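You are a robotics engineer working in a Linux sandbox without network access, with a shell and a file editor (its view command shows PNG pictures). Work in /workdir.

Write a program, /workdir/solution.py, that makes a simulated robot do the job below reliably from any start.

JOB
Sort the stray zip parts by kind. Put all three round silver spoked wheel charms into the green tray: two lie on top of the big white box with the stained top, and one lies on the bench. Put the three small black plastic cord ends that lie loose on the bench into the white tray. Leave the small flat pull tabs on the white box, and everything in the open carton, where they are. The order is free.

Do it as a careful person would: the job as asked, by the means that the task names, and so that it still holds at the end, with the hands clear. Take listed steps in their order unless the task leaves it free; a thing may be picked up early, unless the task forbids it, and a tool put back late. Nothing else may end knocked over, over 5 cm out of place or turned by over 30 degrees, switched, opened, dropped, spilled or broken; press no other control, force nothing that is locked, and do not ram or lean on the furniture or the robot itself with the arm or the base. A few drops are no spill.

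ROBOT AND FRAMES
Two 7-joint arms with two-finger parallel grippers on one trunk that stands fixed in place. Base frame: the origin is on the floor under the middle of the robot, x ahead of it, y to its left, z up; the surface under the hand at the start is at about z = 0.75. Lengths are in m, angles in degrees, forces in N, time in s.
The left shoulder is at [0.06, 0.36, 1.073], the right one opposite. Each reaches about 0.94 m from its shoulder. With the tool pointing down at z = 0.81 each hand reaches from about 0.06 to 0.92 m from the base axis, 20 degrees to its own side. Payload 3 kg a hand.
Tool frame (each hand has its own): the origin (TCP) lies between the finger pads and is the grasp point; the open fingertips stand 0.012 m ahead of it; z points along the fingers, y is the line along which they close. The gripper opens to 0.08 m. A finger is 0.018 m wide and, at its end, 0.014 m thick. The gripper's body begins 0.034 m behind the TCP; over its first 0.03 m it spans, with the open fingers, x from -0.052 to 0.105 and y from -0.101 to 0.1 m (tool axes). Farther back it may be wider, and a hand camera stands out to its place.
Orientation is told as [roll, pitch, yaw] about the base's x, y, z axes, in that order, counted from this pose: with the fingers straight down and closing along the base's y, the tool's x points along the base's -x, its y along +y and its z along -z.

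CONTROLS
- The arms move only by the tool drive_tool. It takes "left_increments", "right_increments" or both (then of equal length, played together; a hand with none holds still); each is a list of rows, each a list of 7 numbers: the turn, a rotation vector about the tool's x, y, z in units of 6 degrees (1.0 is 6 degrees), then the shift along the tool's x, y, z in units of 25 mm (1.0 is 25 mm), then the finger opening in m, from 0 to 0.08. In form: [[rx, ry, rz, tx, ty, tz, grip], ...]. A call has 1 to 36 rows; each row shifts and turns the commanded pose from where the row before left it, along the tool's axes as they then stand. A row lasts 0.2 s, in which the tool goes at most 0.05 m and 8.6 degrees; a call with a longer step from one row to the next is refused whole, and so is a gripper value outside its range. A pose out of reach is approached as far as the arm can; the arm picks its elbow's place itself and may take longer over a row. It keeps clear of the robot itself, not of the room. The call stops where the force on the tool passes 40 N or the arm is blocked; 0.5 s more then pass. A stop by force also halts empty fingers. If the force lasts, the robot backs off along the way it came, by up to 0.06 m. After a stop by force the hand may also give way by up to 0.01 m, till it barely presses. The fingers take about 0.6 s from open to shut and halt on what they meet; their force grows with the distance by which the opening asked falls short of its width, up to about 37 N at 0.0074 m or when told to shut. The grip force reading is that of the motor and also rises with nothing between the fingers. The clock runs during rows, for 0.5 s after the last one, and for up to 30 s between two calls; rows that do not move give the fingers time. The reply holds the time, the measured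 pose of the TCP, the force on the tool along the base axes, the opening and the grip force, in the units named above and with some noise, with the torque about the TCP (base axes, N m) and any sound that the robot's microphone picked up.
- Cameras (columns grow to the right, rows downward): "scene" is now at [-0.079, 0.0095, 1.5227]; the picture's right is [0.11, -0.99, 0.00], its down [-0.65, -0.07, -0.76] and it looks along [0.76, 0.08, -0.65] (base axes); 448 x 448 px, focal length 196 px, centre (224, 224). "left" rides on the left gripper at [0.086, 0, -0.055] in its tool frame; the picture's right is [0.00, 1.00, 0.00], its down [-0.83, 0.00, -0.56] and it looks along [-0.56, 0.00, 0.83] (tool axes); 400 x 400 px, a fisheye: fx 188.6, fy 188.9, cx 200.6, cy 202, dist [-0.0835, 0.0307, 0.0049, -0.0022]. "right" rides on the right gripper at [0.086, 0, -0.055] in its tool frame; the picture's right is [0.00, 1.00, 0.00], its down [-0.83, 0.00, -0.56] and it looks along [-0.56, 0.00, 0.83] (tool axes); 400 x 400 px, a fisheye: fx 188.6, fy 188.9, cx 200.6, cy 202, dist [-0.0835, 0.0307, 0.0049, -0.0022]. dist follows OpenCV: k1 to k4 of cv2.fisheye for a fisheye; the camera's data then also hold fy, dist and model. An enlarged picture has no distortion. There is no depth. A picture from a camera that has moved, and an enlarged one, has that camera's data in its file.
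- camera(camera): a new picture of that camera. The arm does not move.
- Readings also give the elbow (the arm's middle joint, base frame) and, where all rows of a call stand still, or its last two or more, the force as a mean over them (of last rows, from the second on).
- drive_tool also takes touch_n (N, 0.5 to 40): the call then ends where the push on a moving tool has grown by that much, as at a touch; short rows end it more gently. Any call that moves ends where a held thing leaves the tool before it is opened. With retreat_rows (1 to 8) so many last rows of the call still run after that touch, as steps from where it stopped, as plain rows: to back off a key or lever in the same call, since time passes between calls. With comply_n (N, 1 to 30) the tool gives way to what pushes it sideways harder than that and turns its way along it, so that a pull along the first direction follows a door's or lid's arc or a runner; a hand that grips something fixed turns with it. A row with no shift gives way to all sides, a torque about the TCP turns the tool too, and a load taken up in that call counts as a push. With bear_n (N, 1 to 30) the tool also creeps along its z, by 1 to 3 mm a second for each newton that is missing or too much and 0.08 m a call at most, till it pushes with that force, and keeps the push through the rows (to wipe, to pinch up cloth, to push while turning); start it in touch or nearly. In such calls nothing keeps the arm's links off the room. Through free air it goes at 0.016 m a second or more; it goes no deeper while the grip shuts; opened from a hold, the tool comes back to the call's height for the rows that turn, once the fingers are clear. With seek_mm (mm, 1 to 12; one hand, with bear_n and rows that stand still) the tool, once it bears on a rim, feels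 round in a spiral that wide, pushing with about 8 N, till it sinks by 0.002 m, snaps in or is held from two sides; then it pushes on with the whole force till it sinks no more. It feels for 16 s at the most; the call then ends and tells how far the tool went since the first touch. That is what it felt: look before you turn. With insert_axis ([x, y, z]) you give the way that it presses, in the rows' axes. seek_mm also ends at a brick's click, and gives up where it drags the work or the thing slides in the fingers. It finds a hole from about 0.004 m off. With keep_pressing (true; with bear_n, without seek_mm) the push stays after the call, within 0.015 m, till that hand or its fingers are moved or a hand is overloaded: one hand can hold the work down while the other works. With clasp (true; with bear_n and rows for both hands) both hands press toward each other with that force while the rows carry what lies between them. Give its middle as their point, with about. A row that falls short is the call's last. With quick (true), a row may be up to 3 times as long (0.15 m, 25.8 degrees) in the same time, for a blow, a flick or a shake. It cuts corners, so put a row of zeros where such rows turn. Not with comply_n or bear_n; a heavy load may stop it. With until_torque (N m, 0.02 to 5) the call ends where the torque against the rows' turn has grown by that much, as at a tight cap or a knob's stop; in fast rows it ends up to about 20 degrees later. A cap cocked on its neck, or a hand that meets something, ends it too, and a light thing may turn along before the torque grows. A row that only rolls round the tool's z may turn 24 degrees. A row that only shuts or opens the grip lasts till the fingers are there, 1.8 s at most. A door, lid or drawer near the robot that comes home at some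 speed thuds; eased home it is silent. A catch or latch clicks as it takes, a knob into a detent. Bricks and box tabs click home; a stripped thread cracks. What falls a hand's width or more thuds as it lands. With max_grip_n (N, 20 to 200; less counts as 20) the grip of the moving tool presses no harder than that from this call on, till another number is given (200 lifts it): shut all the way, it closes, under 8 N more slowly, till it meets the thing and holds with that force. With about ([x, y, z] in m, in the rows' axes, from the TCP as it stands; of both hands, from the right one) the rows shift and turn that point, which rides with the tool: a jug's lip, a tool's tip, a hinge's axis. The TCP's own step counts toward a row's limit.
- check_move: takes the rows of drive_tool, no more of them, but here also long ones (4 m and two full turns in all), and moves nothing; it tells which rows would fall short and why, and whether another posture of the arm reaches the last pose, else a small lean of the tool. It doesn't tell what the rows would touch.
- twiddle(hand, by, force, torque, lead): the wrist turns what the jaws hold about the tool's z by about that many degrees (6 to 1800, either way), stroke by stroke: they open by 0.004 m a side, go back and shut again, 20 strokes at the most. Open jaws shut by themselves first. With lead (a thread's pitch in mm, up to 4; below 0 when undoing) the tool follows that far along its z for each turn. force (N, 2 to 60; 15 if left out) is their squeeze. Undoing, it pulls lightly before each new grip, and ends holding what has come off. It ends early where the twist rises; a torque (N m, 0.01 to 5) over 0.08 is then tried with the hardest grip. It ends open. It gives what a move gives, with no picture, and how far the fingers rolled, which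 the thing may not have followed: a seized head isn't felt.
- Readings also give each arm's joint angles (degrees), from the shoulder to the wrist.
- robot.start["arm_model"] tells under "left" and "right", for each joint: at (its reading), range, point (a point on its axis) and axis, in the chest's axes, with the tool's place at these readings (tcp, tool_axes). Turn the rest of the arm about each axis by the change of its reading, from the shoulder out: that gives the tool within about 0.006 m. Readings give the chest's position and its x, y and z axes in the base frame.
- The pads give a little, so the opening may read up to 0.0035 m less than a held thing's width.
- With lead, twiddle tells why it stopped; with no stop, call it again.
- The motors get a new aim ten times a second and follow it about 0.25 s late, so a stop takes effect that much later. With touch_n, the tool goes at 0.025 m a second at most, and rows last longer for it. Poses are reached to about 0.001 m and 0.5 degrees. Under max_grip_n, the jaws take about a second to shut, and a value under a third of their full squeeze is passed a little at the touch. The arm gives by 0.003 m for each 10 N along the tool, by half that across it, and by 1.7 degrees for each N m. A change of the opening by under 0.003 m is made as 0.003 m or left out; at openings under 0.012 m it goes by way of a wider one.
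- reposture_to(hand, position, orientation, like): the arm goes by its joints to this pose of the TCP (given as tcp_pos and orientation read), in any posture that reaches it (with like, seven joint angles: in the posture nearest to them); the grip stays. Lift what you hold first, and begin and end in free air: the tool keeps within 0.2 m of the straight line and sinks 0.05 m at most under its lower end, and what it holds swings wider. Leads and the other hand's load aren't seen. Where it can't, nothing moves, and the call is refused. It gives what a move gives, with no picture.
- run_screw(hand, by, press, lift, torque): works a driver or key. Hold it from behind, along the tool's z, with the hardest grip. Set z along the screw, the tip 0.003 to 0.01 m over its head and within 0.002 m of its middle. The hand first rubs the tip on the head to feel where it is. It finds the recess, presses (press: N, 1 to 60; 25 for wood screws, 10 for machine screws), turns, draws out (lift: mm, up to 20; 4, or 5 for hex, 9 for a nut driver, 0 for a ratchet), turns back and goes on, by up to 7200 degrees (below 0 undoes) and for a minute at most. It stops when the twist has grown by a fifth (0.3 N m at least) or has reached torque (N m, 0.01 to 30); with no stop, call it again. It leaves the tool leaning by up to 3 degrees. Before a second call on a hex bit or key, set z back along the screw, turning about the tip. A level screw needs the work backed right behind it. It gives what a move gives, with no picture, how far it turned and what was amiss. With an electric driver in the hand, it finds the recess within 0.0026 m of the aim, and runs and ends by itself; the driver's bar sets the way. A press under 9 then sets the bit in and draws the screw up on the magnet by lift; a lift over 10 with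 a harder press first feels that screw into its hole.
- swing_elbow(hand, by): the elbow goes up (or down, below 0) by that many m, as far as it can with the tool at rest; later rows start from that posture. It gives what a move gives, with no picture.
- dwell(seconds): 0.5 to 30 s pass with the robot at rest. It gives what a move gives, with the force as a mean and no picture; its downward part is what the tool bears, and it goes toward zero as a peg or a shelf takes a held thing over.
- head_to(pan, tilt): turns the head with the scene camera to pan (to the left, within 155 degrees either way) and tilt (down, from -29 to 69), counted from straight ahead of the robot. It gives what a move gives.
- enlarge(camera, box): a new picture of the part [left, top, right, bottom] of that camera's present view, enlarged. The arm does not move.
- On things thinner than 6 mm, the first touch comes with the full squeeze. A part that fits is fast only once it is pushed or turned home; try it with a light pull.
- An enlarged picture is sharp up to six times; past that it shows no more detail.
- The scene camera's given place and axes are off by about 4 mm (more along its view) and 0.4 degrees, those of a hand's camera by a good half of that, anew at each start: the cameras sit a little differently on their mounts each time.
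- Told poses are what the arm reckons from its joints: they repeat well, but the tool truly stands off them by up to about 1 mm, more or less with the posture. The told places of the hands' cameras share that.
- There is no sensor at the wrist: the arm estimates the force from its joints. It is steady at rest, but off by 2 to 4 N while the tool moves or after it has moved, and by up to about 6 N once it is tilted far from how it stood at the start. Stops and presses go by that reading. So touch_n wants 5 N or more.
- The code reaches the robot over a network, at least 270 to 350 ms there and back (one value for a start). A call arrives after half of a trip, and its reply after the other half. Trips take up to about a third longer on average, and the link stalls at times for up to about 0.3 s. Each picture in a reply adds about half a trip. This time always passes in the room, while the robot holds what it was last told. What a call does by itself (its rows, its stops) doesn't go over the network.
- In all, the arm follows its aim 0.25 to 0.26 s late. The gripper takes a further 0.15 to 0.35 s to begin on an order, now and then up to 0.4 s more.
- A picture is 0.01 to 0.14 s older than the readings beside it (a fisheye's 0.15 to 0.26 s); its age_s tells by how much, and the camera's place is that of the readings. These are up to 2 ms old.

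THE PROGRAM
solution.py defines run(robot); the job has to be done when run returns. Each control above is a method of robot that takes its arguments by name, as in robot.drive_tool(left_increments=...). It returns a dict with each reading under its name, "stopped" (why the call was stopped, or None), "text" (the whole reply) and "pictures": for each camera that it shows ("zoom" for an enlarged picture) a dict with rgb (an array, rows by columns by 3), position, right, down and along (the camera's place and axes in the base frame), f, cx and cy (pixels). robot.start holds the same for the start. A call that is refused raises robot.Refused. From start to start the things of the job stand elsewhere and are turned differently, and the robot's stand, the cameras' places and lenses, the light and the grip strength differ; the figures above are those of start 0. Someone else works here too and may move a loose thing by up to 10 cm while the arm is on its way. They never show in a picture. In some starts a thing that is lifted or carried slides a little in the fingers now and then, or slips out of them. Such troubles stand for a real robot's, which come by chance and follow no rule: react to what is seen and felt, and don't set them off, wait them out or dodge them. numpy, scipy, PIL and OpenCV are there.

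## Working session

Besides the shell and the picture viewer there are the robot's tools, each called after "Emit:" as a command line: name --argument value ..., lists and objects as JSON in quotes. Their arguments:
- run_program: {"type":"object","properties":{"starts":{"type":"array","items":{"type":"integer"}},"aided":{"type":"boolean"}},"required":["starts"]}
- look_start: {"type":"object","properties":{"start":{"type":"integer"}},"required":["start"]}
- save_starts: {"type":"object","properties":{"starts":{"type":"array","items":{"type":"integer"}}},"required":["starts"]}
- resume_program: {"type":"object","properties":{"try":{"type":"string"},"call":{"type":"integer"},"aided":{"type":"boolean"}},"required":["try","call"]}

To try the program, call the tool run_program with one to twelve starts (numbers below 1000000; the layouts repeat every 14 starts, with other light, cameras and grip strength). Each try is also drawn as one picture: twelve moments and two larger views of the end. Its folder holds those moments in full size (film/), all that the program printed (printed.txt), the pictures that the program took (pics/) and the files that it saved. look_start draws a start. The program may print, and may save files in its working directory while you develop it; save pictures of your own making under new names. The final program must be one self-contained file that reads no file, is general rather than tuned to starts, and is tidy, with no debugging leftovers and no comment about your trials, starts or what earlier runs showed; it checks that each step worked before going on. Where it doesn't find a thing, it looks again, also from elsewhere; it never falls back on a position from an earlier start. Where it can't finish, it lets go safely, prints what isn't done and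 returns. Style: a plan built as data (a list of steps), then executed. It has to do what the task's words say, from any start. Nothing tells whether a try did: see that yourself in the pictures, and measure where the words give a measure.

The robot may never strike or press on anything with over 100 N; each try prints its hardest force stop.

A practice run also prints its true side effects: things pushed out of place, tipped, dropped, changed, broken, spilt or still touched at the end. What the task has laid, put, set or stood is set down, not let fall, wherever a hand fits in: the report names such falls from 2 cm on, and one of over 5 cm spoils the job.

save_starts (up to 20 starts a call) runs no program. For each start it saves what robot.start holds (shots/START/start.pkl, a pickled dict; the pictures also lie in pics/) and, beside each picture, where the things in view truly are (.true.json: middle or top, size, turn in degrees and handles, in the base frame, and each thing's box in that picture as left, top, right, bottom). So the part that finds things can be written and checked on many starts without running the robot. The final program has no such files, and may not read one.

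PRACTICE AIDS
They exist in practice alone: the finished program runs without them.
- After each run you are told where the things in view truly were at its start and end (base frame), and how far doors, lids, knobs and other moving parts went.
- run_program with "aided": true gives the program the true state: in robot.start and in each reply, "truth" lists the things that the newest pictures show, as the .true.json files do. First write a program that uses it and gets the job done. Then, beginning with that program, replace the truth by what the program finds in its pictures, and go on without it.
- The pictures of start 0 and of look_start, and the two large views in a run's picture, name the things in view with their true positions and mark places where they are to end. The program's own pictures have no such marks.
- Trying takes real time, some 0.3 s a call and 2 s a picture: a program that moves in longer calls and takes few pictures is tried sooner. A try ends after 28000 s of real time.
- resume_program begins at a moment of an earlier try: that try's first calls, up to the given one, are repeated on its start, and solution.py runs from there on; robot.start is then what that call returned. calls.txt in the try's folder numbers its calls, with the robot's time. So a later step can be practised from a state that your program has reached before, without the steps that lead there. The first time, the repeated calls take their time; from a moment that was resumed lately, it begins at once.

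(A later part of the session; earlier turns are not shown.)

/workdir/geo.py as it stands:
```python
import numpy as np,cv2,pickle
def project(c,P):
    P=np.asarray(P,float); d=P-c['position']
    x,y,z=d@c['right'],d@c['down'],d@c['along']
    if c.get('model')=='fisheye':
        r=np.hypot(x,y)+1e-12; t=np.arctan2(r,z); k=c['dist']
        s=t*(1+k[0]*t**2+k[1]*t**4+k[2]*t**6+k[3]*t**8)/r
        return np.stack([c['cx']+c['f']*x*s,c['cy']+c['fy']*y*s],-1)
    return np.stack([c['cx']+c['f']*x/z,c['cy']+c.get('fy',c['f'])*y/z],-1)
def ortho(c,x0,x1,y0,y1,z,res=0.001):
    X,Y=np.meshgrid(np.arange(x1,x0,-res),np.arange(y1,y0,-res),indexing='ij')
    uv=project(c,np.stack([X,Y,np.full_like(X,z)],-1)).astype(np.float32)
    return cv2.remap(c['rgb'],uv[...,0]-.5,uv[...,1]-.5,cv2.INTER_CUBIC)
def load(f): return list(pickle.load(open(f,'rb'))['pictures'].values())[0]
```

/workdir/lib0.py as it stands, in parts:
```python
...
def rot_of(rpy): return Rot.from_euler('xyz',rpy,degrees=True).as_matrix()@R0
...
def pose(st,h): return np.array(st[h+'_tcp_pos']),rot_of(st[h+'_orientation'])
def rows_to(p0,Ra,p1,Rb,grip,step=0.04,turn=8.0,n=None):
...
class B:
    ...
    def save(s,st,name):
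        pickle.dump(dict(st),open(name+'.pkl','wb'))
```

```bash
cd /workdir; cat lib0.py geo.py > solution.py; cat >> solution.py <<'E'
def run(robot):
    b=B(robot)
    import io,contextlib
    def go(*a,**k):
        with contextlib.redirect_stdout(io.StringIO()): return b.go(*a,**k)
    go('left',[0.36,0.40,1.05],rot_of([0,0,0]))
    go('right',[0.36,-0.40,1.05],rot_of([0,0,0]))
    robot.head_to(pan=0,tilt=43)
    s=robot.camera(camera='scene'); cam=s['pictures']['scene']
    out=[(cam,s['truth'])]
    for c,hw in [((0.56,-0.3,.75),.18),((0.56,0,.75),.18),((0.56,0.3,.75),.18),((0.88,-0.17,.8),.2),((0.88,0.17,.8),.2)]:
        u=project(cam,c); r=hw*cam['f']/((np.array(c)-cam['position'])@cam['along'])
        z=robot.enlarge(camera='scene',box=[int(u[0]-r),int(u[1]-r),int(u[0]+r),int(u[1]+r)])
        out.append((z['pictures']['zoom'],z['truth']))
    pickle.dump(out,open('survey.pkl','wb'))
E
```

```text
(no output)
```

Emit:
run_program --starts '[15,18,22]' --aided true

```text
start 15: the program ran to its end; ended at 9 s after 9 calls; force stops 0; side effects: none; picture: runs/004_start15/film.png
truly, at the start (base frame, m): wheel charm middle [0.907, 0.081, 0.842], turned 130.0 degrees; green sorting tray middle [0.503, 0.21, 0.763], turned 4.0 degrees; wheel charm middle [0.892, -0.026, 0.842], turned 28.0 degrees; wheel charm middle [0.607, 0.255, 0.752], turned 89.0 degrees; cord end middle [0.64, -0.082, 0.755], turned -141.0 degrees; white sorting tray middle [0.56, -0.22, 0.763], turned -44.0 degrees; cord end middle [0.532, 0.03, 0.755], turned -69.0 degrees; cord end middle [0.61, 0.107, 0.755], turned -138.0 degrees; roll of small bags middle [0.72, 0.332, 0.773], turned 4.0 degrees; roll of small bags middle [0.723, 0.298, 0.773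], turned 4.0 degrees; roll of small bags middle [0.714, 0.34, 0.761], turned 4.0 degrees; roll of small bags middle [0.716, 0.357, 0.761], turned 4.0 degrees; roll of small bags middle [0.716, 0.323, 0.761], turned 4.0 degrees; roll of small bags middle [0.717, 0.374, 0.761], turned 4.0 degrees; roll of small bags middle [0.725, 0.264, 0.773], turned 4.0 degrees; clear box lid middle [0.73, 0.471, 0.787], turned to 184.0 degrees (shut 0.0, open 184.0)
truly, at the end (base frame, m): wheel charm middle [0.907, 0.081, 0.842], turned 130.0 degrees; green sorting tray middle [0.503, 0.21, 0.763], turned 4.0 degrees; wheel charm middle [0.892, -0.026, 0.842], turned 28.0 degrees; wheel charm middle [0.607, 0.255, 0.752], turned 89.0 degrees; cord end middle [0.64, -0.082, 0.755], turned -141.0 degrees; white sorting tray middle [0.56, -0.22, 0.763], turned -44.0 degrees; cord end middle [0.532, 0.03, 0.755], turned -69.0 degrees; cord end middle [0.61, 0.107, 0.755], turned -138.0 degrees
truly, parts that move: clear box lid turns from 0 (shut) to 184 (open) degrees: 184 at the start, 184 to 184 on the way, 184 at the end

start 18: the program ran to its end; ended at 11 s after 9 calls; force stops 0; side effects: none; picture: runs/004_start18/film.png
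truly, at the start (base frame, m): wheel charm middle [0.867, 0.007, 0.842], turned 94.0 degrees; green sorting tray middle [0.556, 0.211, 0.763], turned -72.0 degrees; wheel charm middle [0.905, -0.127, 0.842], turned 180.0 degrees; wheel charm middle [0.703, -0.082, 0.752], turned -95.0 degrees; cord end middle [0.59, 0.077, 0.755], turned -98.0 degrees; white sorting tray middle [0.626, -0.145, 0.763], turned 90.0 degrees; cord end middle [0.611, 0.003, 0.755], turned -114.0 degrees; cord end middle [0.627, 0.042, 0.755], turned -156.0 degrees; roll of small bags middle [0.77, 0.332, 0.773], turned 4.0 degrees; roll of small bags middle [0.773, 0.297, 0.773], turned 4.0 degrees; roll of small bags middle [0.775, 0.263, 0.773], turned 4.0 degrees; roll of small bags middle [0.766, 0.323, 0.761], turned 4.0 degrees; roll of small bags middle [0.764, 0.34, 0.761], turned 4.0 degrees; roll of small bags middle [0.776, 0.246, 0.773], turned 4.0 degrees; roll of small bags middle [0.77, 0.306, 0.761], turned 4.0 degrees; roll of small bags middle [0.773, 0.289, 0.761], turned 4.0 degrees
truly, at the end (base frame, m): wheel charm middle [0.867, 0.007, 0.842], turned 94.0 degrees; green sorting tray middle [0.556, 0.211, 0.763], turned -72.0 degrees; wheel charm middle [0.905, -0.127, 0.842], turned 180.0 degrees; wheel charm middle [0.703, -0.082, 0.752], turned -95.0 degrees; cord end middle [0.59, 0.077, 0.755], turned -98.0 degrees; white sorting tray middle [0.626, -0.145, 0.763], turned 90.0 degrees; cord end middle [0.611, 0.003, 0.755], turned -114.0 degrees; cord end middle [0.627, 0.042, 0.755], turned -156.0 degrees

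start 22: the program ran to its end; ended at 9 s after 9 calls; force stops 0; side effects: none; picture: runs/004_start22/film.png
truly, at the start (base frame, m): wheel charm middle [0.911, 0.058, 0.842], turned -12.0 degrees; green sorting tray middle [0.511, 0.187, 0.763], turned 108.0 degrees; wheel charm middle [0.836, -0.06, 0.842], turned -38.0 degrees; wheel charm middle [0.641, -0.008, 0.752], turned -35.0 degrees; cord end middle [0.606, 0.106, 0.755], turned -41.0 degrees; white sorting tray middle [0.497, -0.174, 0.763], turned -49.0 degrees; cord end middle [0.649, -0.055, 0.755], turned 99.0 degrees; cord end middle [0.558, -0.016, 0.755], turned -156.0 degrees; roll of small bags middle [0.725, 0.263, 0.773], turned 4.0 degrees; roll of small bags middle [0.726, 0.246, 0.773], turned 4.0 degrees; roll of small bags middle [0.723, 0.297, 0.773], turned 4.0 degrees; roll of small bags middle [0.72, 0.254, 0.761], turned 4.0 degrees; roll of small bags middle [0.722, 0.237, 0.761], turned 4.0 degrees; roll of small bags middle [0.722, 0.272, 0.761], turned 4.0 degrees; roll of small bags middle [0.72, 0.332, 0.773], turned 4.0 degrees; roll of small bags middle [0.723, 0.289, 0.761], turned 4.0 degrees
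truly, at the end (base frame, m): wheel charm middle [0.911, 0.058, 0.842], turned -12.0 degrees; green sorting tray middle [0.511, 0.187, 0.763], turned 108.0 degrees; wheel charm middle [0.641, -0.008, 0.752], turned -35.0 degrees; cord end middle [0.606, 0.106, 0.755], turned -41.0 degrees; white sorting tray middle [0.497, -0.174, 0.763], turned -49.0 degrees; cord end middle [0.649, -0.055, 0.755], turned 99.0 degrees; cord end middle [0.558, -0.016, 0.755], turned -156.0 degrees
```

```bash
cd /workdir; python3 -c "
from geo import *
from PIL import Image
ims=[]
for s in [15,18]:
  S=pickle.load(open(f'runs/004_start{s}/survey.pkl','rb'))
  M=ortho(S[0][0],0.36,1.1,-0.5,0.55,0.75,0.00125)
  for c,t in S[1:]:
    print(round(c['f']),end=' ')
    o=ortho(c,0.36,1.1,-0.5,0.55,0.75,0.00125); m=ortho({**c,'rgb':np.full_like(c['rgb'],255)},0.36,1.1,-0.5,0.55,0.75,0.00125)[...,0]==255
    M[m]=o[m]
  ims.append(M)
  seen=set()
  for c,t in S:
    for o in t:
      if o['name'] not in seen: seen.add(o['name']); print(o['name'],o.get('centre'),o.get('size'),o.get('yaw'))
Image.fromarray(np.hstack(ims)).save('pics/t.png')
"
```

```text
1221 1221 1240 1320 1320 wheel charm [0.907, 0.081, 0.842] [0.034, 0.032, 0.004] 130.0
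green sorting tray [0.503, 0.21, 0.763] [0.115, 0.09, 0.026] 4.0
cord end [0.64, -0.082, 0.755] [0.021, 0.009, 0.009] -141.0
white sorting tray [0.56, -0.22, 0.763] [0.115, 0.09, 0.026] -44.0
1220 1238 1238 1318 1318 wheel charm [0.867, 0.007, 0.842] [0.034, 0.032, 0.004] 94.0
green sorting tray [0.556, 0.211, 0.763] [0.115, 0.09, 0.026] -72.0
cord end [0.59, 0.077, 0.755] [0.021, 0.009, 0.009] -98.0
white sorting tray [0.626, -0.145, 0.763] [0.115, 0.09, 0.026] 90.0
```

View /workdir/pics/t.png

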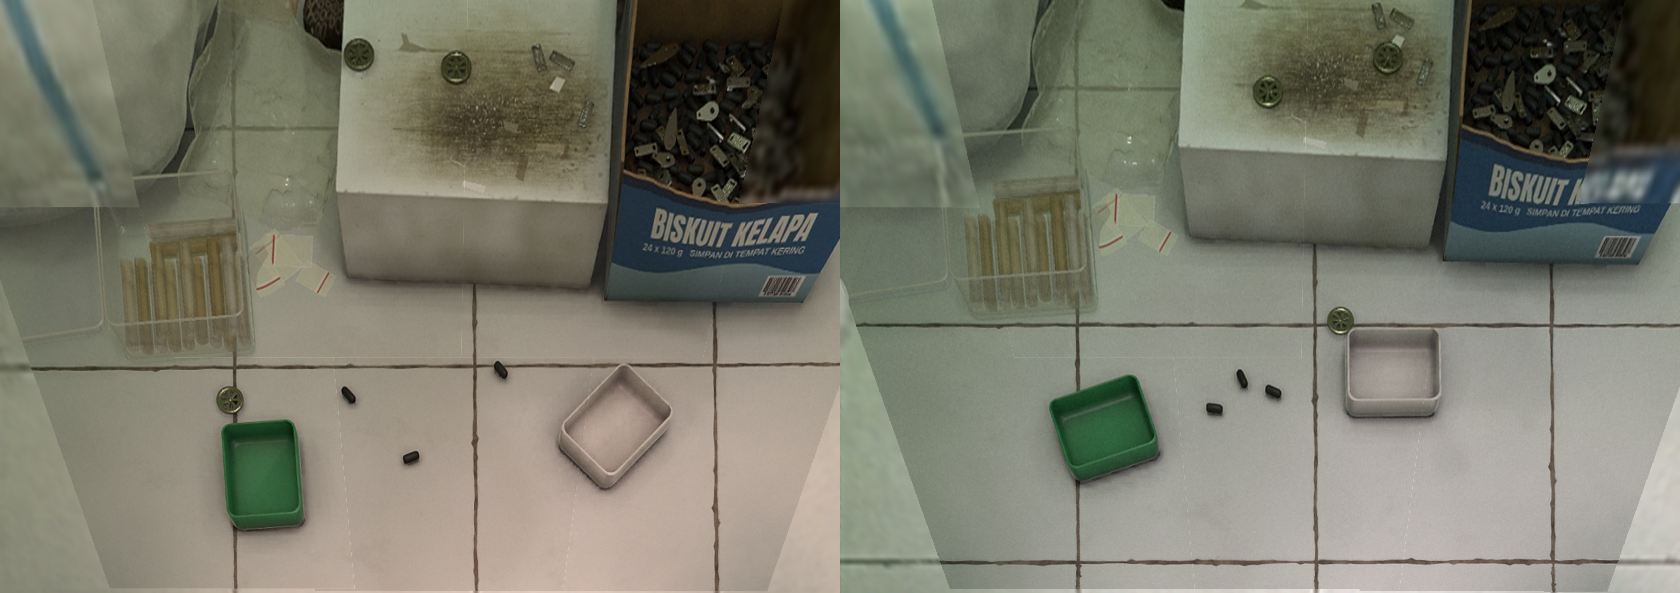

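```bash
cd /workdir; cat lib0.py geo.py > solution.py; cat >> solution.py <<'E'
def wd(p,R,S):
    z=R[:,2]; d=np.array(p)-0.2068*z-S; a=d@z; b=np.linalg.norm(d-a*z)
    return np.hypot(a,b-0.088)
def run(robot):
    b=B(robot)
    import io,contextlib
    def go(*a,**k):
        with contextlib.redirect_stdout(io.StringIO()): return b.go(*a,**k)
    go('right',[0.36,-0.40,1.05],rot_of([0,0,0]))
    S=np.array([0.06,0.36,1.073]); c=np.array([0.899,0.001,0.842]); az=np.degrees(np.arctan2(*(c-S)[1::-1])); e=np.array([np.cos(np.radians(az)),np.sin(np.radians(az)),0])
    go('left',[0.6,0.15,1.0],rot_of([0,0,-100]))
    go('left',[0.65,0.1,1.0],rot_of([0,0,az-180]))
    def RR(t): return Rot.from_euler('yz',[-t,az],degrees=True).as_matrix()@rot_of([0,0,180])
    for t in (30,42):
      R=RR(t)
      go('left',c-0.08*e+[0,0,.06],R,0.05)
      for d in (-.05,-.03,-.02,-.015,-.01,-.005,0,0.005):
        p=c+d*e+[0,0,.03]
        p0,Ra=pose(b.st,'left')
        cm=robot.check_move(left_increments=rows_to(p0,Ra,p,R,0.05))
        s=go('left',p,R,0.05,step=0.01); q,Rq=pose(s,'left')
        print(t,d,'wd',round(wd(p,R,S),4),round(wd(q,Rq,S),4),'err',np.round(q-p,4),round(np.degrees(Rot.from_matrix(Rq.T@R).magnitude()),2),s['left_joint angles'],s['left_wrist_force'],s['time'],s['stopped'],'|',cm['text'][:150] if d in(-.03,-.01,0) else '')
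    z=robot.camera(camera='left');b.save(z,'f')
    z=robot.enlarge(camera='scene',box=[150,140,280,270]); b.save(z,'h')
E
```

```text
(no output)
```

Emit:
run_program --starts '[0]'

```text
start 0: the program ran to its end; ended at 38 s after 39 calls; force stops 0; side effects: none; picture: runs/005_start0/film.png
truly, at the start (base frame, m): wheel charm middle [0.835, -0.05, 0.842], turned -122.0 degrees; green sorting tray middle [0.495, 0.142, 0.763], turned -135.0 degrees; wheel charm middle [0.899, 0.001, 0.842], turned 89.0 degrees; wheel charm middle [0.52, 0.259, 0.752], turned 36.0 degrees; cord end middle [0.602, 0.198, 0.755], turned -153.0 degrees; white sorting tray middle [0.515, -0.223, 0.763], turned 151.0 degrees; cord end middle [0.609, -0.048, 0.755], turned 15.0 degrees; cord end middle [0.631, -0.005, 0.755], turned 156.0 degrees; zip pull tab middle [0.841, -0.168, 0.841], turned -20.0 degrees; roll of small bags middle [0.725, 0.263, 0.773], turned 4.0 degrees; roll of small bags middle [0.726, 0.246, 0.773], turned 4.0 degrees; roll of small bags middle [0.723, 0.297, 0.773], turned 4.0 degrees; roll of small bags middle [0.72, 0.254, 0.761], turned 4.0 degrees; roll of small bags middle [0.722, 0.237, 0.761], turned 4.0 degrees; roll of small bags middle [0.722, 0.272, 0.761], turned 4.0 degrees; roll of small bags middle [0.72, 0.332, 0.773], turned 4.0 degrees
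truly, at the end (base frame, m): wheel charm middle [0.835, -0.05, 0.842], turned -122.0 degrees; green sorting tray middle [0.495, 0.142, 0.763], turned -135.0 degrees; wheel charm middle [0.899, 0.001, 0.842], turned 89.0 degrees; wheel charm middle [0.52, 0.259, 0.752], turned 36.0 degrees; white sorting tray middle [0.515, -0.223, 0.763], turned 151.0 degrees; cord end middle [0.609, -0.048, 0.755], turned 15.0 degrees; cord end middle [0.631, -0.005, 0.755], turned 156.0 degrees; white counting box middle [0.871, -0.049, 0.795], turned -93.0 degrees; zip pull tab middle [0.904, -0.117, 0.841], turned -165.0 degrees; zip pull tab middle [0.9, -0.143, 0.841], turned 61.0 degrees; zip pull tab middle [0.841, -0.168, 0.841], turned -20.0 degrees; batik cloth bag middle [1.065, 0.046, 0.774]; pack of clear bags middle [0.945, 0.204, 0.766]; flat zip bag middle [0.76, 0.147, 0.75], its own corners [[0.784, 0.158, 0.75], [0.758, 0.173, 0.75], [0.737, 0.137, 0.75], [0.763, 0.122, 0.75]], 100% lying open; flat zip bag middle [0.795, 0.182, 0.75], its own corners [[0.774, 0.153, 0.751], [0.813, 0.151, 0.75], [0.816, 0.211, 0.75], [0.777, 0.213, 0.75]], 100% lying open; blue tape dispenser middle [1.116, -0.076, 0.788], turned -165.0 degrees
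0.07 [14.7, 62.7, 13.2, 61.2, -19.5, 27.8, -170.5] [2.4, -1.8, -0.8] 13.3 None | 
30 -0.03 wd 0.7061 0.7063 err [-0.     -0.     -0.0004] 0.13 [16.1, 69.6, 13.9, 48.3, -18.6, 33.6, -172.7] [1.1, -2.0, -2.3] 14.8 None | every row is in reach
30 -0.02 wd 0.716 0.7157 err [-0.0001  0.0004  0.0008] 0.07 [17.5, 75.2, 14.3, 37.8, -17.8, 38.3, -174.5] [0.1, -1.6, -2.0] 16.2 None | 
30 -0.015 wd 0.721 0.7195 err [-0.0014 -0.0002 -0.001 ] 0.24 [19.9, 81.7, 12.2, 25.5, -14.1, 43.2, -177.1] [0.9, -1.7, -1.6] 17.6 None | 
30 -0.01 wd 0.726 0.7192 err [-0.006   0.0021  0.    ] 0.24 [19.9, 81.6, 12.2, 25.6, -14.1, 43.3, -177.1] [1.2, -0.5, -1.6] 18.9 None | left hand would fall short: row 1 (row 1: the arm is stretched; short by 0.008 m and 0.0 degrees; no clear posture reaches the last pose from here)
30 -0.005 wd 0.7309 0.7194 err [-0.0106  0.004   0.0002] 0.17 [20.2, 80.2, 10.3, 27.9, -12.1, 42.2, -177.3] [2.4, 0.2, -1.7] 20.1 None | 
30 0 wd 0.7359 0.7195 err [-0.0152  0.006   0.    ] 0.17 [20.2, 80.3, 10.3, 27.8, -12.1, 42.2, -177.3] [2.2, 0.5, -1.6] 21.4 None | left hand would fall short: row 1 (row 1: the arm is stretched; short by 0.017 m and 0.0 degrees; no clear posture reaches the last pose from here)
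30 0.005 wd 0.7409 0.719 err [-0.0198  0.0086  0.0002] 0.24 [21.5, 78.4, 4.8, 31.1, -5.7, 40.5, -178.7] [1.0, -1.6, -1.2] 22.9 None | 
42 -0.05 wd 0.6673 0.6665 err [-0.0006  0.0006  0.0005] 0.12 [20.2, 60.3, 3.2, 70.9, -9.4, 7.1, -173.4] [1.6, -1.9, -0.9] 26.7 None | 
42 -0.03 wd 0.6871 0.6875 err [-0.      0.0002 -0.0019] 0.21 [20.1, 65.6, 4.1, 61.0, -9.4, 11.8, -174.2] [2.1, -2.7, -2.6] 28.4 None | every row is in reach
42 -0.02 wd 0.6969 0.6972 err [ 0.0003 -0.0004  0.0004] 0.25 [20.3, 68.5, 4.3, 55.4, -9.5, 14.2, -174.6] [0.8, -2.0, -0.7] 30.0 None | 
42 -0.015 wd 0.7019 0.701 err [-0.0007 -0.0003  0.    ] 0.34 [20.1, 70.2, 5.0, 52.5, -9.3, 15.2, -175.1] [0.5, -2.1, -0.6] 31.2 None | 
42 -0.01 wd 0.7068 0.7077 err [ 0.0008 -0.0006  0.0002] 0.12 [20.3, 72.7, 5.3, 47.7, -9.2, 17.7, -175.6] [0.3, -3.4, -2.4] 32.5 None | every row is in reach
42 -0.005 wd 0.7118 0.7113 err [-0.0007  0.0008  0.0002] 0.52 [20.4, 74.4, 5.4, 44.0, -9.1, 20.4, -176.0] [0.4, -1.7, -2.1] 33.8 None | 
42 0 wd 0.7167 0.7169 err [ 0.0003 -0.0002  0.0002] 0.16 [20.7, 78.7, 5.9, 36.4, -8.7, 23.0, -176.8] [1.1, -2.5, -2.0] 35.2 None | every row is in reach
42 0.005 wd 0.7217 0.7195 err [-0.002   0.0009 -0.0009] 0.12 [22.4, 84.7, 2.8, 25.4, -3.5, 27.8, -179.2] [2.0, -2.5, -2.4] 36.6 None |
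```

```bash
cd /workdir; cat > search.py <<'E'
import numpy as np
from scipy.spatial.transform import Rotation as Rot
R0=np.diag([-1.,1,-1])
SH={'left':np.array([.06,.36,1.073]),'right':np.array([.06,-.36,1.073])}
def sdf(P,c,half,yaw):
    a=np.radians(yaw); d=P-c
    q=np.stack([d[...,0]*np.cos(a)+d[...,1]*np.sin(a),-d[...,0]*np.sin(a)+d[...,1]*np.cos(a),d[...,2]],-1)
    q=np.abs(q)-half
    return np.linalg.norm(np.maximum(q,0),axis=-1)+np.minimum(q.max(-1),0)
body=np.array([[x,y,z] for x in(-.02,.02) for y in np.linspace(-.097,.097,21) for z in(-.037,-.07,-.1)]+[[x,y,-.04] for x in(.07,.105) for y in(-.02,.02)])
def arm(p,R,S):
    z=R[:,:,2]; j7=p-.2068*z; d=S-j7; u=d-(d*z).sum(-1,keepdims=True)*z; u/=np.linalg.norm(u,axis=-1,keepdims=True)
    w=j7+.088*u; ax=np.cross(z,u); f=S-w; wd=np.linalg.norm(f,axis=-1); f/=wd[:,None]
    pts=np.stack([w+a*ax+b*f for a in(-.06,0,.06) for b in(0,.08,.16)]+[j7,p-.14*z],1)
    return wd,pts
def run(c,h,shift=(0,0),mode='grasp',offs=(0,)):
    c=np.array(c); s=np.array([*shift,0]); S=SH[h]
    box=(np.array([.871,-.049,.795])+s,np.array([.1195,.151,.045]),-3)
    cart=(np.array([.885,-.345,.8215])+s,np.array([.16,.14,.0715]),-3)
    az=np.degrees(np.arctan2(*(c-S[:2])[::-1]))
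    G=np.array([(g,t,r,o) for g in np.arange(-180,180,3) for t in np.arange(-60,30,2) for r in((-3,0,3) if mode=='grasp' else np.arange(-36,37,4)) for o in offs])
    R=Rot.from_euler('xyz',np.c_[G[:,2],-G[:,1],G[:,0]+az],degrees=True).as_matrix()@R0
    w=.046 if mode=='grasp' else mode
    tips=np.array([[x,y,.012] for x in(-.009,.009) for y in(-w/2-.014,-w/2,w/2,w/2+.014)])
    T=np.einsum('nij,kj->nki',R,tips)
    e=np.r_[(c-S[:2])/np.linalg.norm(c-S[:2]),0]
    if mode=='grasp':
        k=np.where(np.abs(G[:,1])>8,np.sign(G[:,1]),0); a=np.einsum('nij,nj->ni',R,np.c_[k*.009,0*k,.012+0*k])
        p=np.r_[c,0]-a-G[:,3:]*e; p[:,2]=.84-T[...,2].min(1)
    else:
        a=T[np.arange(len(T)),T[...,2].argmin(1)]; p=np.r_[c,.844]-a-G[:,3:]*e
    wd,sp=arm(p,R,S)
    ok=wd<.7175; G,R,p,wd,sp=G[ok],R[ok],p[ok],wd[ok],sp[ok]
    if not ok.any(): print(c,h,'unreachable'); return
    B=p[:,None]+np.einsum('nij,kj->nki',R,body)
    Fg=p[:,None]+np.einsum('nij,kj->nki',R,np.r_[tips,[[x,y*(w/2+.026),-.03] for x in(-.01,.01) for y in(-1,1)]])
    cl=np.stack([sdf(B,*box).min(1),np.minimum(sdf(B,*cart).min(1),sdf(Fg,*cart).min(1)),sdf(sp,*box).min(1)-.056,sdf(sp,*cart).min(1)-.056],1)
    sc=np.minimum(cl.min(1),.012)-1e-5*np.abs(G[:,1])-1e-5*np.abs(G[:,2])
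    i=sc.argmax(); print(c,h,mode,'yaw-az,tilt,roll,off',G[i],'wd',wd[i].round(4),'clear',cl[i].round(3))
if __name__=='__main__':
    for c,h,s in [((.899,.001),'left',(0,0)),((.907,.081),'left',(0,0)),((.892,-.026),'right',(0,0)),((.921,-.072),'right',(0,0)),((.77,-.122),'right',(0,0)),((.771,-.137),'right',(0,0)),((.848,-.13),'right',(0,0)),((.905,-.127),'right',(.05,0)),((.946,-.148),'right',(0,0)),((.886,-.013),'right',(0,0)),((.911,.058),'left',(0,0)),((.892,-.089),'right',(0,-.05)),((.882,-.118),'right',(0,-.05)),((.902,-.163),'right',(.05,-.05))]:
        run(c,h,s)
    run((.946,-.148),'right',offs=(0.006,))
    for w in (0.,.02,.08): run((.946,-.148),'right',mode=w,offs=(0.008,))
E
python3 search.py
```

```text
[0.899 0.001] left grasp yaw-az,tilt,roll,off [-180  -44    0    0] wd 0.7158 clear [0.028 0.12  0.055 0.179]
[0.907 0.081] left grasp yaw-az,tilt,roll,off [-180  -32    0    0] wd 0.7144 clear [0.036 0.193 0.078 0.237]
[ 0.892 -0.026] right grasp yaw-az,tilt,roll,off [-180  -34    0    0] wd 0.7151 clear [0.034 0.068 0.075 0.04 ]
[ 0.921 -0.072] right grasp yaw-az,tilt,roll,off [171 -40   0   0] wd 0.7171 clear [0.03  0.027 0.061 0.021]
[ 0.77  -0.122] right grasp yaw-az,tilt,roll,off [-138    0    0    0] wd 0.661 clear [0.049 0.016 0.096 0.069]
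[ 0.771 -0.137] right grasp yaw-az,tilt,roll,off [-126    0    0    0] wd 0.6573 clear [0.049 0.016 0.096 0.061]
[ 0.848 -0.13 ] right grasp yaw-az,tilt,roll,off [-132   -4    3    0] wd 0.7148 clear [0.045 0.015 0.098 0.065]
[ 0.905 -0.127] right grasp yaw-az,tilt,roll,off [126 -58   0   0] wd 0.7133 clear [0.017 0.012 0.032 0.096]
[ 0.946 -0.148] right grasp yaw-az,tilt,roll,off [141 -60  -3   0] wd 0.7157 clear [ 0.014 -0.015  0.002  0.006]
[ 0.886 -0.013] right grasp yaw-az,tilt,roll,off [-180  -34    0    0] wd 0.7145 clear [0.034 0.08  0.075 0.045]
[0.911 0.058] left grasp yaw-az,tilt,roll,off [-180  -38    0    0] wd 0.7144 clear [0.032 0.173 0.069 0.219]
[ 0.892 -0.089] right grasp yaw-az,tilt,roll,off [-180  -24    0    0] wd 0.7168 clear [0.04  0.062 0.087 0.07 ]
[ 0.882 -0.118] right grasp yaw-az,tilt,roll,off [-180  -18    0    0] wd 0.7158 clear [0.043 0.036 0.091 0.079]
[ 0.902 -0.163] right grasp yaw-az,tilt,roll,off [-138  -24    3    0] wd 0.7173 clear [0.037 0.013 0.088 0.047]
[ 0.946 -0.148] right grasp yaw-az,tilt,roll,off [ 1.35e+02 -6.00e+01 -3.00e+00  6.00e-03] wd 0.7173 clear [ 0.014 -0.008  0.008  0.023]
[ 0.946 -0.148] right 0.0 yaw-az,tilt,roll,off [-1.56e+02 -3.20e+01  2.40e+01  8.00e-03] wd 0.7169 clear [0.008 0.005 0.062 0.024]
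[ 0.946 -0.148] right 0.02 yaw-az,tilt,roll,off [-1.47e+02 -3.20e+01  2.80e+01  8.00e-03] wd 0.7151 clear [0.006 0.007 0.059 0.018]
[ 0.946 -0.148] right 0.08 yaw-az,tilt,roll,off [-1.2e+02 -3.6e+01  0.0e+00  8.0e-03] wd 0.717 clear [0.037 0.011 0.077 0.023]
```

```bash
cd /workdir; python3 - <<'E'
import re
s=open('search.py').read()
s=s.replace("def run(c,h,shift=(0,0),mode='grasp',offs=(0,)):","def run(c,h,shift=(0,0),mode='grasp',offs=(0,),side=(0,),tmax=60):")
s=s.replace("(g,t,r,o) for g","(g,t,r,o,sd) for sd in side for g").replace("np.arange(-60,30,2)","np.arange(-tmax,tmax+1,2)")
s=s.replace("w=.046 if","w=(.046 if side==(0,) else .08) if").replace("np.c_[k*.009,0*k,.012+0*k]","np.c_[k*.009,G[:,4],.012+0*k]").replace("G[:,3:]*e","G[:,3:4]*e")
s=s.replace("    sc=np.minimum","""    tabs=[(np.array([x,y,.841])+s,np.array([.014,.0055,.001]),a) for x,y,a in[(.904,-.117,-165),(.9,-.143,61),(.841,-.168,-20)]]
    sw=p[:,None]+np.einsum('nij,kj->nki',R,np.array([[x,y,.012] for x in(-.009,0,.009) for y in np.linspace(-w/2-.014,w/2+.014,21)]))
    cl=np.c_[cl,np.min([sdf(sw,*t).min(1) for t in tabs],0)+.004]
    sc=np.minimum""").replace("G[i],","list(G[i].round(3).astype(float).tolist()),")
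s=s[:s.index("if __name__")]
s+='''
for tmax in (60,50,40):
  for c,sh in [((.946,-.148),(0,0)),((.905,-.127),(.05,0)),((.902,-.163),(.05,-.05))]:
    run(c,'right',sh,side=(-.019,-.01,0,.01,.019),tmax=tmax)
'''
open('search2.py','w').write(s)
E
python3 search2.py
```

```text
[ 0.946 -0.148] right grasp yaw-az,tilt,roll,off [159.0, -58.0, 3.0, 0.0, 0.019] wd 0.717 clear [ 0.015 -0.011 -0.002 -0.009  0.036]
[ 0.905 -0.127] right grasp yaw-az,tilt,roll,off [-120.0, -34.0, 3.0, 0.0, 0.019] wd 0.7159 clear [0.033 0.016 0.077 0.024 0.012]
[ 0.902 -0.163] right grasp yaw-az,tilt,roll,off [24.0, 20.0, 0.0, 0.0, -0.019] wd 0.7146 clear [0.016 0.013 0.09  0.064 0.012]
[ 0.946 -0.148] right grasp yaw-az,tilt,roll,off [30.0, 40.0, -3.0, 0.0, -0.019] wd 0.717 clear [-0.008 -0.017  0.068 -0.002  0.003]
[ 0.905 -0.127] right grasp yaw-az,tilt,roll,off [-120.0, -34.0, 3.0, 0.0, 0.019] wd 0.7159 clear [0.033 0.016 0.077 0.024 0.012]
[ 0.902 -0.163] right grasp yaw-az,tilt,roll,off [24.0, 20.0, 0.0, 0.0, -0.019] wd 0.7146 clear [0.016 0.013 0.09  0.064 0.012]
[ 0.946 -0.148] right grasp yaw-az,tilt,roll,off [30.0, 40.0, -3.0, 0.0, -0.019] wd 0.717 clear [-0.008 -0.017  0.068 -0.002  0.003]
[ 0.905 -0.127] right grasp yaw-az,tilt,roll,off [-120.0, -34.0, 3.0, 0.0, 0.019] wd 0.7159 clear [0.033 0.016 0.077 0.024 0.012]
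[ 0.902 -0.163] right grasp yaw-az,tilt,roll,off [24.0, 20.0, 0.0, 0.0, -0.019] wd 0.7146 clear [0.016 0.013 0.09  0.064 0.012]
```

```bash
cd /workdir; cat lib0.py geo.py > solution.py; cat >> solution.py <<'E'
def run(robot):
    b=B(robot)
    import io,contextlib
    def go(*a,**k):
        with contextlib.redirect_stdout(io.StringIO()): return b.go(*a,**k)
    def charms(h):
        z=robot.camera(camera=h)
        print('   ',[(t['name'][:5],t['centre'],t['yaw'],t['tilt']) for t in z['truth'] if t['centre'][2]>.83 and t['centre'][0]>.8 or 'counting' in t['name']])
    def RR(t,az): return Rot.from_euler('yz',[-t,az],degrees=True).as_matrix()@rot_of([0,0,180])
    def show(tag,h): s=b.st; print(tag,s[h+'_tcp_pos'],s[h+'_orientation'],'F',s[h+'_wrist_force'],'w',s[h+'_grip_width'],s[h+'_gripper_force'],s['time'],(s['stopped'] or '')[:80])
    six=abs(robot.start['left_tcp_pos'][0]-0.5351)<.001
    if six:
        h='right'
        go('left',[0.40,0.42,1.18],rot_of([0,0,0]))
        go(h,[0.65,-0.15,1.02],rot_of([0,0,100])); go(h,[0.7,-0.15,1.02],rot_of([0,0,190]))
        R=RR(36,12); c=np.array([.938,-.149,.844]); tip=np.array([-.009,.047,.012])
        p=c-R@tip
        go(h,p+[-.05,0,.08],R); go(h,p+[0,0,.05],R); charms(h); go(h,p+[0,0,.005],R); show('over',h); print(p)
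        go(h,p+[0,0,-.006],R,step=.001,touch_n=5); show('touch',h)
        q=np.array(b.st[h+'_tcp_pos'])
        go(h,q+[0,0,-.001],R); show('press',h)
        go(h,q+[-.004,.025,-.001],R,step=.004); show('drag',h); charms(h)
        go(h,q+[-.008,.055,-.001],R,step=.004); show('drag',h); charms(h)
        go(h,q+[-.04,.07,-.001],R,step=.004); show('drag',h); charms(h)
        go(h,q+[-.04,.07,.04],R); charms(h)
    else:
        h='left'; S=np.array([0.06,0.36,1.073]); c=np.array([0.899,0.001,0.84]); az=np.degrees(np.arctan2(*(c-S)[1::-1]))
        go('right',[0.40,-0.42,1.18],rot_of([0,0,0]))
        go('left',[0.6,0.15,1.0],rot_of([0,0,-100])); go('left',[0.65,0.1,1.0],rot_of([0,0,az-180]))
        R=RR(45,az); p=c-R@[-.009,0,.012]
        go(h,p+[-.05,0,.08],R,.05); go(h,p+[0,0,.04],R,.05); charms(h); go(h,p+[0,0,.005],R,.05); show('over',h); print(p)
        go(h,p+[0,0,-.006],R,.05,step=.001,touch_n=5); show('touch',h)
        b.st=robot.drive_tool(left_increments=[[0,0,0,0,0,0,0.]],max_grip_n=25); show('shut',h); charms(h)
        q=np.array(b.st[h+'_tcp_pos'])
        go(h,q+[0,0,.03],R,0.,step=.01); show('lift',h); charms(h)
        go(h,[.68,.1,.89],RR(20,az),0.); show('carry',h)
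        R=Rot.from_euler('yz',[-20,-45],degrees=True).as_matrix()@rot_of([0,0,180])
        go(h,[.495,.142,.81],R,0.); show('hover',h); charms(h)
        go(h,[.495,.142,.755],R,0.,step=.002,touch_n=5); show('touch',h)
        b.st=robot.drive_tool(left_increments=[[0,0,0,0,0,0,0.042]]); show('open',h)
        go(h,[.495,.142,.81],R,0.042); z=robot.camera(camera=h); print([t for t in z['truth'] if 'charm' in t['name'] or 'green' in t['name']])
E
```

```text
(no output)
```

Emit:
run_program --starts '[0,6]' --aided true

```text
start 0: the program ran to its end; ended at 34 s after 19 calls; force stops 0; side effects: none; picture: runs/006_start0/film.png
truly, at the start (base frame, m): wheel charm middle [0.835, -0.05, 0.842], turned -122.0 degrees; green sorting tray middle [0.495, 0.142, 0.763], turned -135.0 degrees; wheel charm middle [0.899, 0.001, 0.842], turned 89.0 degrees; wheel charm middle [0.52, 0.259, 0.752], turned 36.0 degrees; cord end middle [0.602, 0.198, 0.755], turned -153.0 degrees; white sorting tray middle [0.515, -0.223, 0.763], turned 151.0 degrees; cord end middle [0.609, -0.048, 0.755], turned 15.0 degrees; cord end middle [0.631, -0.005, 0.755], turned 156.0 degrees; zip pull tab middle [0.841, -0.168, 0.841], turned -20.0 degrees; roll of small bags middle [0.725, 0.263, 0.773], turned 4.0 degrees; roll of small bags middle [0.726, 0.246, 0.773], turned 4.0 degrees; roll of small bags middle [0.723, 0.297, 0.773], turned 4.0 degrees; roll of small bags middle [0.72, 0.254, 0.761], turned 4.0 degrees; roll of small bags middle [0.722, 0.237, 0.761], turned 4.0 degrees; roll of small bags middle [0.722, 0.272, 0.761], turned 4.0 degrees; roll of small bags middle [0.72, 0.332, 0.773], turned 4.0 degrees
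truly, at the end (base frame, m): wheel charm middle [0.835, -0.05, 0.842], turned -122.0 degrees; green sorting tray middle [0.496, 0.141, 0.763], turned -135.0 degrees; wheel charm middle [0.493, 0.144, 0.756], turned 64.0 degrees; wheel charm middle [0.52, 0.259, 0.752], turned 36.0 degrees; cord end middle [0.602, 0.198, 0.755], turned -153.0 degrees; white sorting tray middle [0.515, -0.223, 0.763], turned 151.0 degrees; cord end middle [0.609, -0.048, 0.755], turned 15.0 degrees; cord end middle [0.631, -0.005, 0.755], turned 156.0 degrees; roll of small bags middle [0.722, 0.237, 0.761], turned 4.0 degrees; roll of small bags middle [0.72, 0.254, 0.761], turned 4.0 degrees; roll of small bags middle [0.726, 0.246, 0.773], turned 4.0 degrees; roll of small bags middle [0.725, 0.263, 0.773], turned 4.0 degrees; roll of small bags middle [0.722, 0.272, 0.761], turned 4.0 degrees; flat zip bag middle [0.76, 0.147, 0.75], its own corners [[0.784, 0.158, 0.75], [0.758, 0.173, 0.75], [0.737, 0.137, 0.75], [0.763, 0.122, 0.75]], 100% lying open; roll of small bags middle [0.723, 0.289, 0.761], turned 4.0 degrees; roll of small bags middle [0.723, 0.297, 0.773], turned 4.0 degrees
    [('wheel', [0.835, -0.05, 0.842], -122.0, 0), ('wheel', [0.899, 0.001, 0.842], 89.0, 0), ('white', [0.871, -0.049, 0.795], -93.0, 0), ('zip p', [0.904, -0.117, 0.841], -165.0, 0), ('zip p', [0.9, -0.143, 0.841], 61.0, 180), ('zip p', [0.841, -0.168, 0.841], -20.0, 0)]
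over [0.8969, 0.0022, 0.8597] [0.0, 45.2, 156.9] F [0.7, -2.7, -1.5] w 0.0499 0.0 14.1 
[0.89704972 0.00183451 0.85484924]
touch [0.8973, 0.002, 0.8557] [-0.1, 45.2, 156.9] F [-2.0, -1.3, -1.2] w 0.0499 0.0 16.8 stopped in row 9 (left hand): the force on the tool changed by as much as was as
shut [0.8972, 0.0021, 0.8556] [-0.1, 45.2, 156.9] F [0.0, -2.5, -0.4] w 0.0316 21.0 19.0 
    [('wheel', [0.835, -0.05, 0.842], -122.0, 0), ('wheel', [0.9, 0.001, 0.842], 86.0, 0), ('white', [0.871, -0.049, 0.795], -93.0, 0), ('zip p', [0.904, -0.117, 0.841], -165.0, 0), ('zip p', [0.901, -0.143, 0.841], 61.0, 180), ('zip p', [0.842, -0.168, 0.841], -20.0, 0)]
lift [0.897, 0.0014, 0.8854] [0.2, 44.9, 157.1] F [1.3, -2.0, -2.4] w 0.0316 21.2 21.1 
    [('wheel', [0.835, -0.05, 0.842], -122.0, 0), ('wheel', [0.9, 0.0, 0.871], 86.0, 0), ('white', [0.871, -0.049, 0.795], -93.0, 0), ('zip p', [0.904, -0.117, 0.841], -165.0, 0), ('zip p', [0.901, -0.143, 0.841], 61.0, 180), ('zip p', [0.842, -0.168, 0.841], -20.0, 0)]
carry [0.6811, 0.1016, 0.8898] [-0.2, 20.1, 156.8] F [2.4, -0.4, -1.5] w 0.0316 20.9 23.7 
hover [0.4939, 0.1422, 0.8106] [0.4, 19.9, 135.0] F [0.8, -1.9, -0.8] w 0.0316 20.6 25.9 
    [('wheel', [0.835, -0.05, 0.842], -122.0, 0)]
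touch [0.4957, 0.1414, 0.7754] [0.0, 20.2, 134.9] F [-0.1, -1.2, -0.6] w 0.0316 20.7 31.2 stopped in row 20 (left hand): the force on the tool changed by as much as was a
open [0.4957, 0.1413, 0.7754] [0.0, 20.2, 134.9] F [0.0, -1.4, -0.5] w 0.0425 0.1 32.5 
[{'name': 'wheel charm', 'centre': [0.835, -0.05, 0.842], 'size': [0.034, 0.032, 0.004], 'yaw': -122.0, 'tilt': 0, 'foot_top_z': [0.84, 0.844]}, {'name': 'green sorting tray', 'centre': [0.496, 0.141, 0.763], 'size': [0.115, 0.09, 0.026], 'yaw': -135.0, 'tilt': 0, 'foot_top_z': [0.75, 0.776]}, {'name': 'wheel charm', 'centre': [0.493, 0.144, 0.756], 'size': [0.034, 0.032, 0.004], 'yaw': 64.0, 'tilt': 0, 'foot_top_z': [0.754, 0.758]}, {'name': 'wheel charm', 'centre': [0.52, 0.259, 0.752], 'size': [0.034, 0.032, 0.004], 'yaw': 36.0, 'tilt': 0, 'foot_top_z': [0.75, 0.754]}]

start 6: the program ran to its end; ended at 29 s after 17 calls; force stops 0; side effects: none; picture: runs/006_start6/film.png
truly, at the start (base frame, m): wheel charm middle [0.946, -0.148, 0.842], turned -29.0 degrees; green sorting tray middle [0.508, 0.201, 0.763], turned 161.0 degrees; wheel charm middle [0.779, -0.104, 0.842], turned 85.0 degrees; wheel charm middle [0.632, 0.088, 0.752], turned 139.0 degrees; cord end middle [0.533, 0.103, 0.755], turned -104.0 degrees; white sorting tray middle [0.578, -0.23, 0.763], turned 42.0 degrees; cord end middle [0.559, 0.068, 0.755], turned -107.0 degrees; cord end middle [0.52, -0.013, 0.755], turned -123.0 degrees; zip pull tab middle [0.841, -0.168, 0.841], turned -20.0 degrees; zip pull tab middle [0.82, -0.252, 0.766], turned 130.0 degrees; roll of small bags middle [0.723, 0.297, 0.773], turned 4.0 degrees; roll of small bags middle [0.725, 0.263, 0.773], turned 4.0 degrees;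 long zip puller middle [0.76, -0.359, 0.767], turned 2.0 degrees; zip pull tab middle [0.813, -0.273, 0.763], turned -141.0 degrees; roll of small bags middle [0.726, 0.246, 0.773], turned 4.0 degrees; roll of small bags middle [0.72, 0.332, 0.773], turned 4.0 degrees
truly, at the end (base frame, m): wheel charm middle [0.911, -0.088, 0.842], turned -33.0 degrees; green sorting tray middle [0.508, 0.201, 0.763], turned 161.0 degrees; wheel charm middle [0.779, -0.104, 0.842], turned 85.0 degrees; wheel charm middle [0.632, 0.088, 0.752], turned 139.0 degrees; cord end middle [0.533, 0.103, 0.755], turned -104.0 degrees; white sorting tray middle [0.578, -0.23, 0.763], turned 42.0 degrees; cord end middle [0.559, 0.068, 0.755], turned -107.0 degrees; cord end middle [0.52, -0.013, 0.755], turned -123.0 degrees; white counting box middle [0.871, -0.049, 0.795], turned -93.0 degrees; zip pull tab middle [0.9, -0.143, 0.841], turned 61.0 degrees; steel punch middle [1.065, -0.042, 0.754], turned -179.0 degrees; batik cloth bag middle [1.065, 0.046, 0.774]; blue tape dispenser middle [1.116, -0.076, 0.788], turned -165.0 degrees; flat zip bag middle [0.76, 0.147, 0.75], its own corners [[0.784, 0.158, 0.75], [0.758, 0.173, 0.75], [0.737, 0.137, 0.75], [0.763, 0.122, 0.75]], 100% lying open; mauve pouch in film middle [1.071, -0.182, 0.763]; tape reel middle [1.147, -0.068, 0.816], turned to -0.0 degrees (shut 0.0, open 360.0)
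truly, parts that move: tape reel turns from 0 (shut) to 360 (open) degrees: -0 at the start, -0 to -0 on the way, -0 at the end
    [('wheel', [0.946, -0.148, 0.842], -29.0, 0), ('zip p', [0.904, -0.117, 0.841], -165.0, 0), ('zip p', [0.9, -0.143, 0.841], 61.0, 180), ('white', [0.871, -0.049, 0.795], -93.0, 0)]
over [0.9284, -0.1027, 0.8639] [0.0, 36.1, -168.2] F [1.8, 0.0, -0.6] w 0.08 0.0 14.7 
[ 0.9284509  -0.10297972  0.85899827]
touch [0.9274, -0.1026, 0.8586] [0.3, 36.2, -168.0] F [1.6, 3.2, 0.7] w 0.08 0.1 17.5 stopped in row 10 (right hand): the force on the tool changed by as much as was 
press [0.9274, -0.1026, 0.8589] [-0.4, 35.7, -168.0] F [1.7, 2.4, 2.9] w 0.08 0.2 18.6 
drag [0.925, -0.0962, 0.8588] [0.0, 35.8, -167.8] F [2.7, 0.4, 1.9] w 0.08 0.0 20.1 
    [('wheel', [0.945, -0.144, 0.842], -28.0, 0), ('zip p', [0.904, -0.117, 0.841], -165.0, 0), ('zip p', [0.9, -0.143, 0.841], 61.0, 180), ('white', [0.871, -0.049, 0.795], -93.0, 0)]
drag [0.9206, -0.0816, 0.8585] [0.1, 35.7, -167.7] F [2.6, -0.1, 2.5] w 0.08 0.1 22.5 
    [('wheel', [0.942, -0.133, 0.842], -28.0, 0), ('zip p', [0.904, -0.117, 0.841], -165.0, 0), ('zip p', [0.9, -0.143, 0.841], 61.0, 180), ('white', [0.871, -0.049, 0.795], -93.0, 0)]
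drag [0.8877, -0.0318, 0.8583] [-0.1, 36.0, -168.2] F [5.1, -2.2, 2.7] w 0.08 0.1 26.8 
    [('wheel', [0.911, -0.088, 0.842], -33.0, 0), ('white', [0.871, -0.049, 0.795], -93.0, 0), ('zip p', [0.891, -0.114, 0.841], -149.0, 0), ('zip p', [0.9, -0.143, 0.841], 61.0, 180)]
    [('wheel', [0.911, -0.088, 0.842], -33.0, 0), ('white', [0.871, -0.049, 0.795], -93.0, 0), ('zip p', [0.9, -0.143, 0.841], 61.0, 180)]
```

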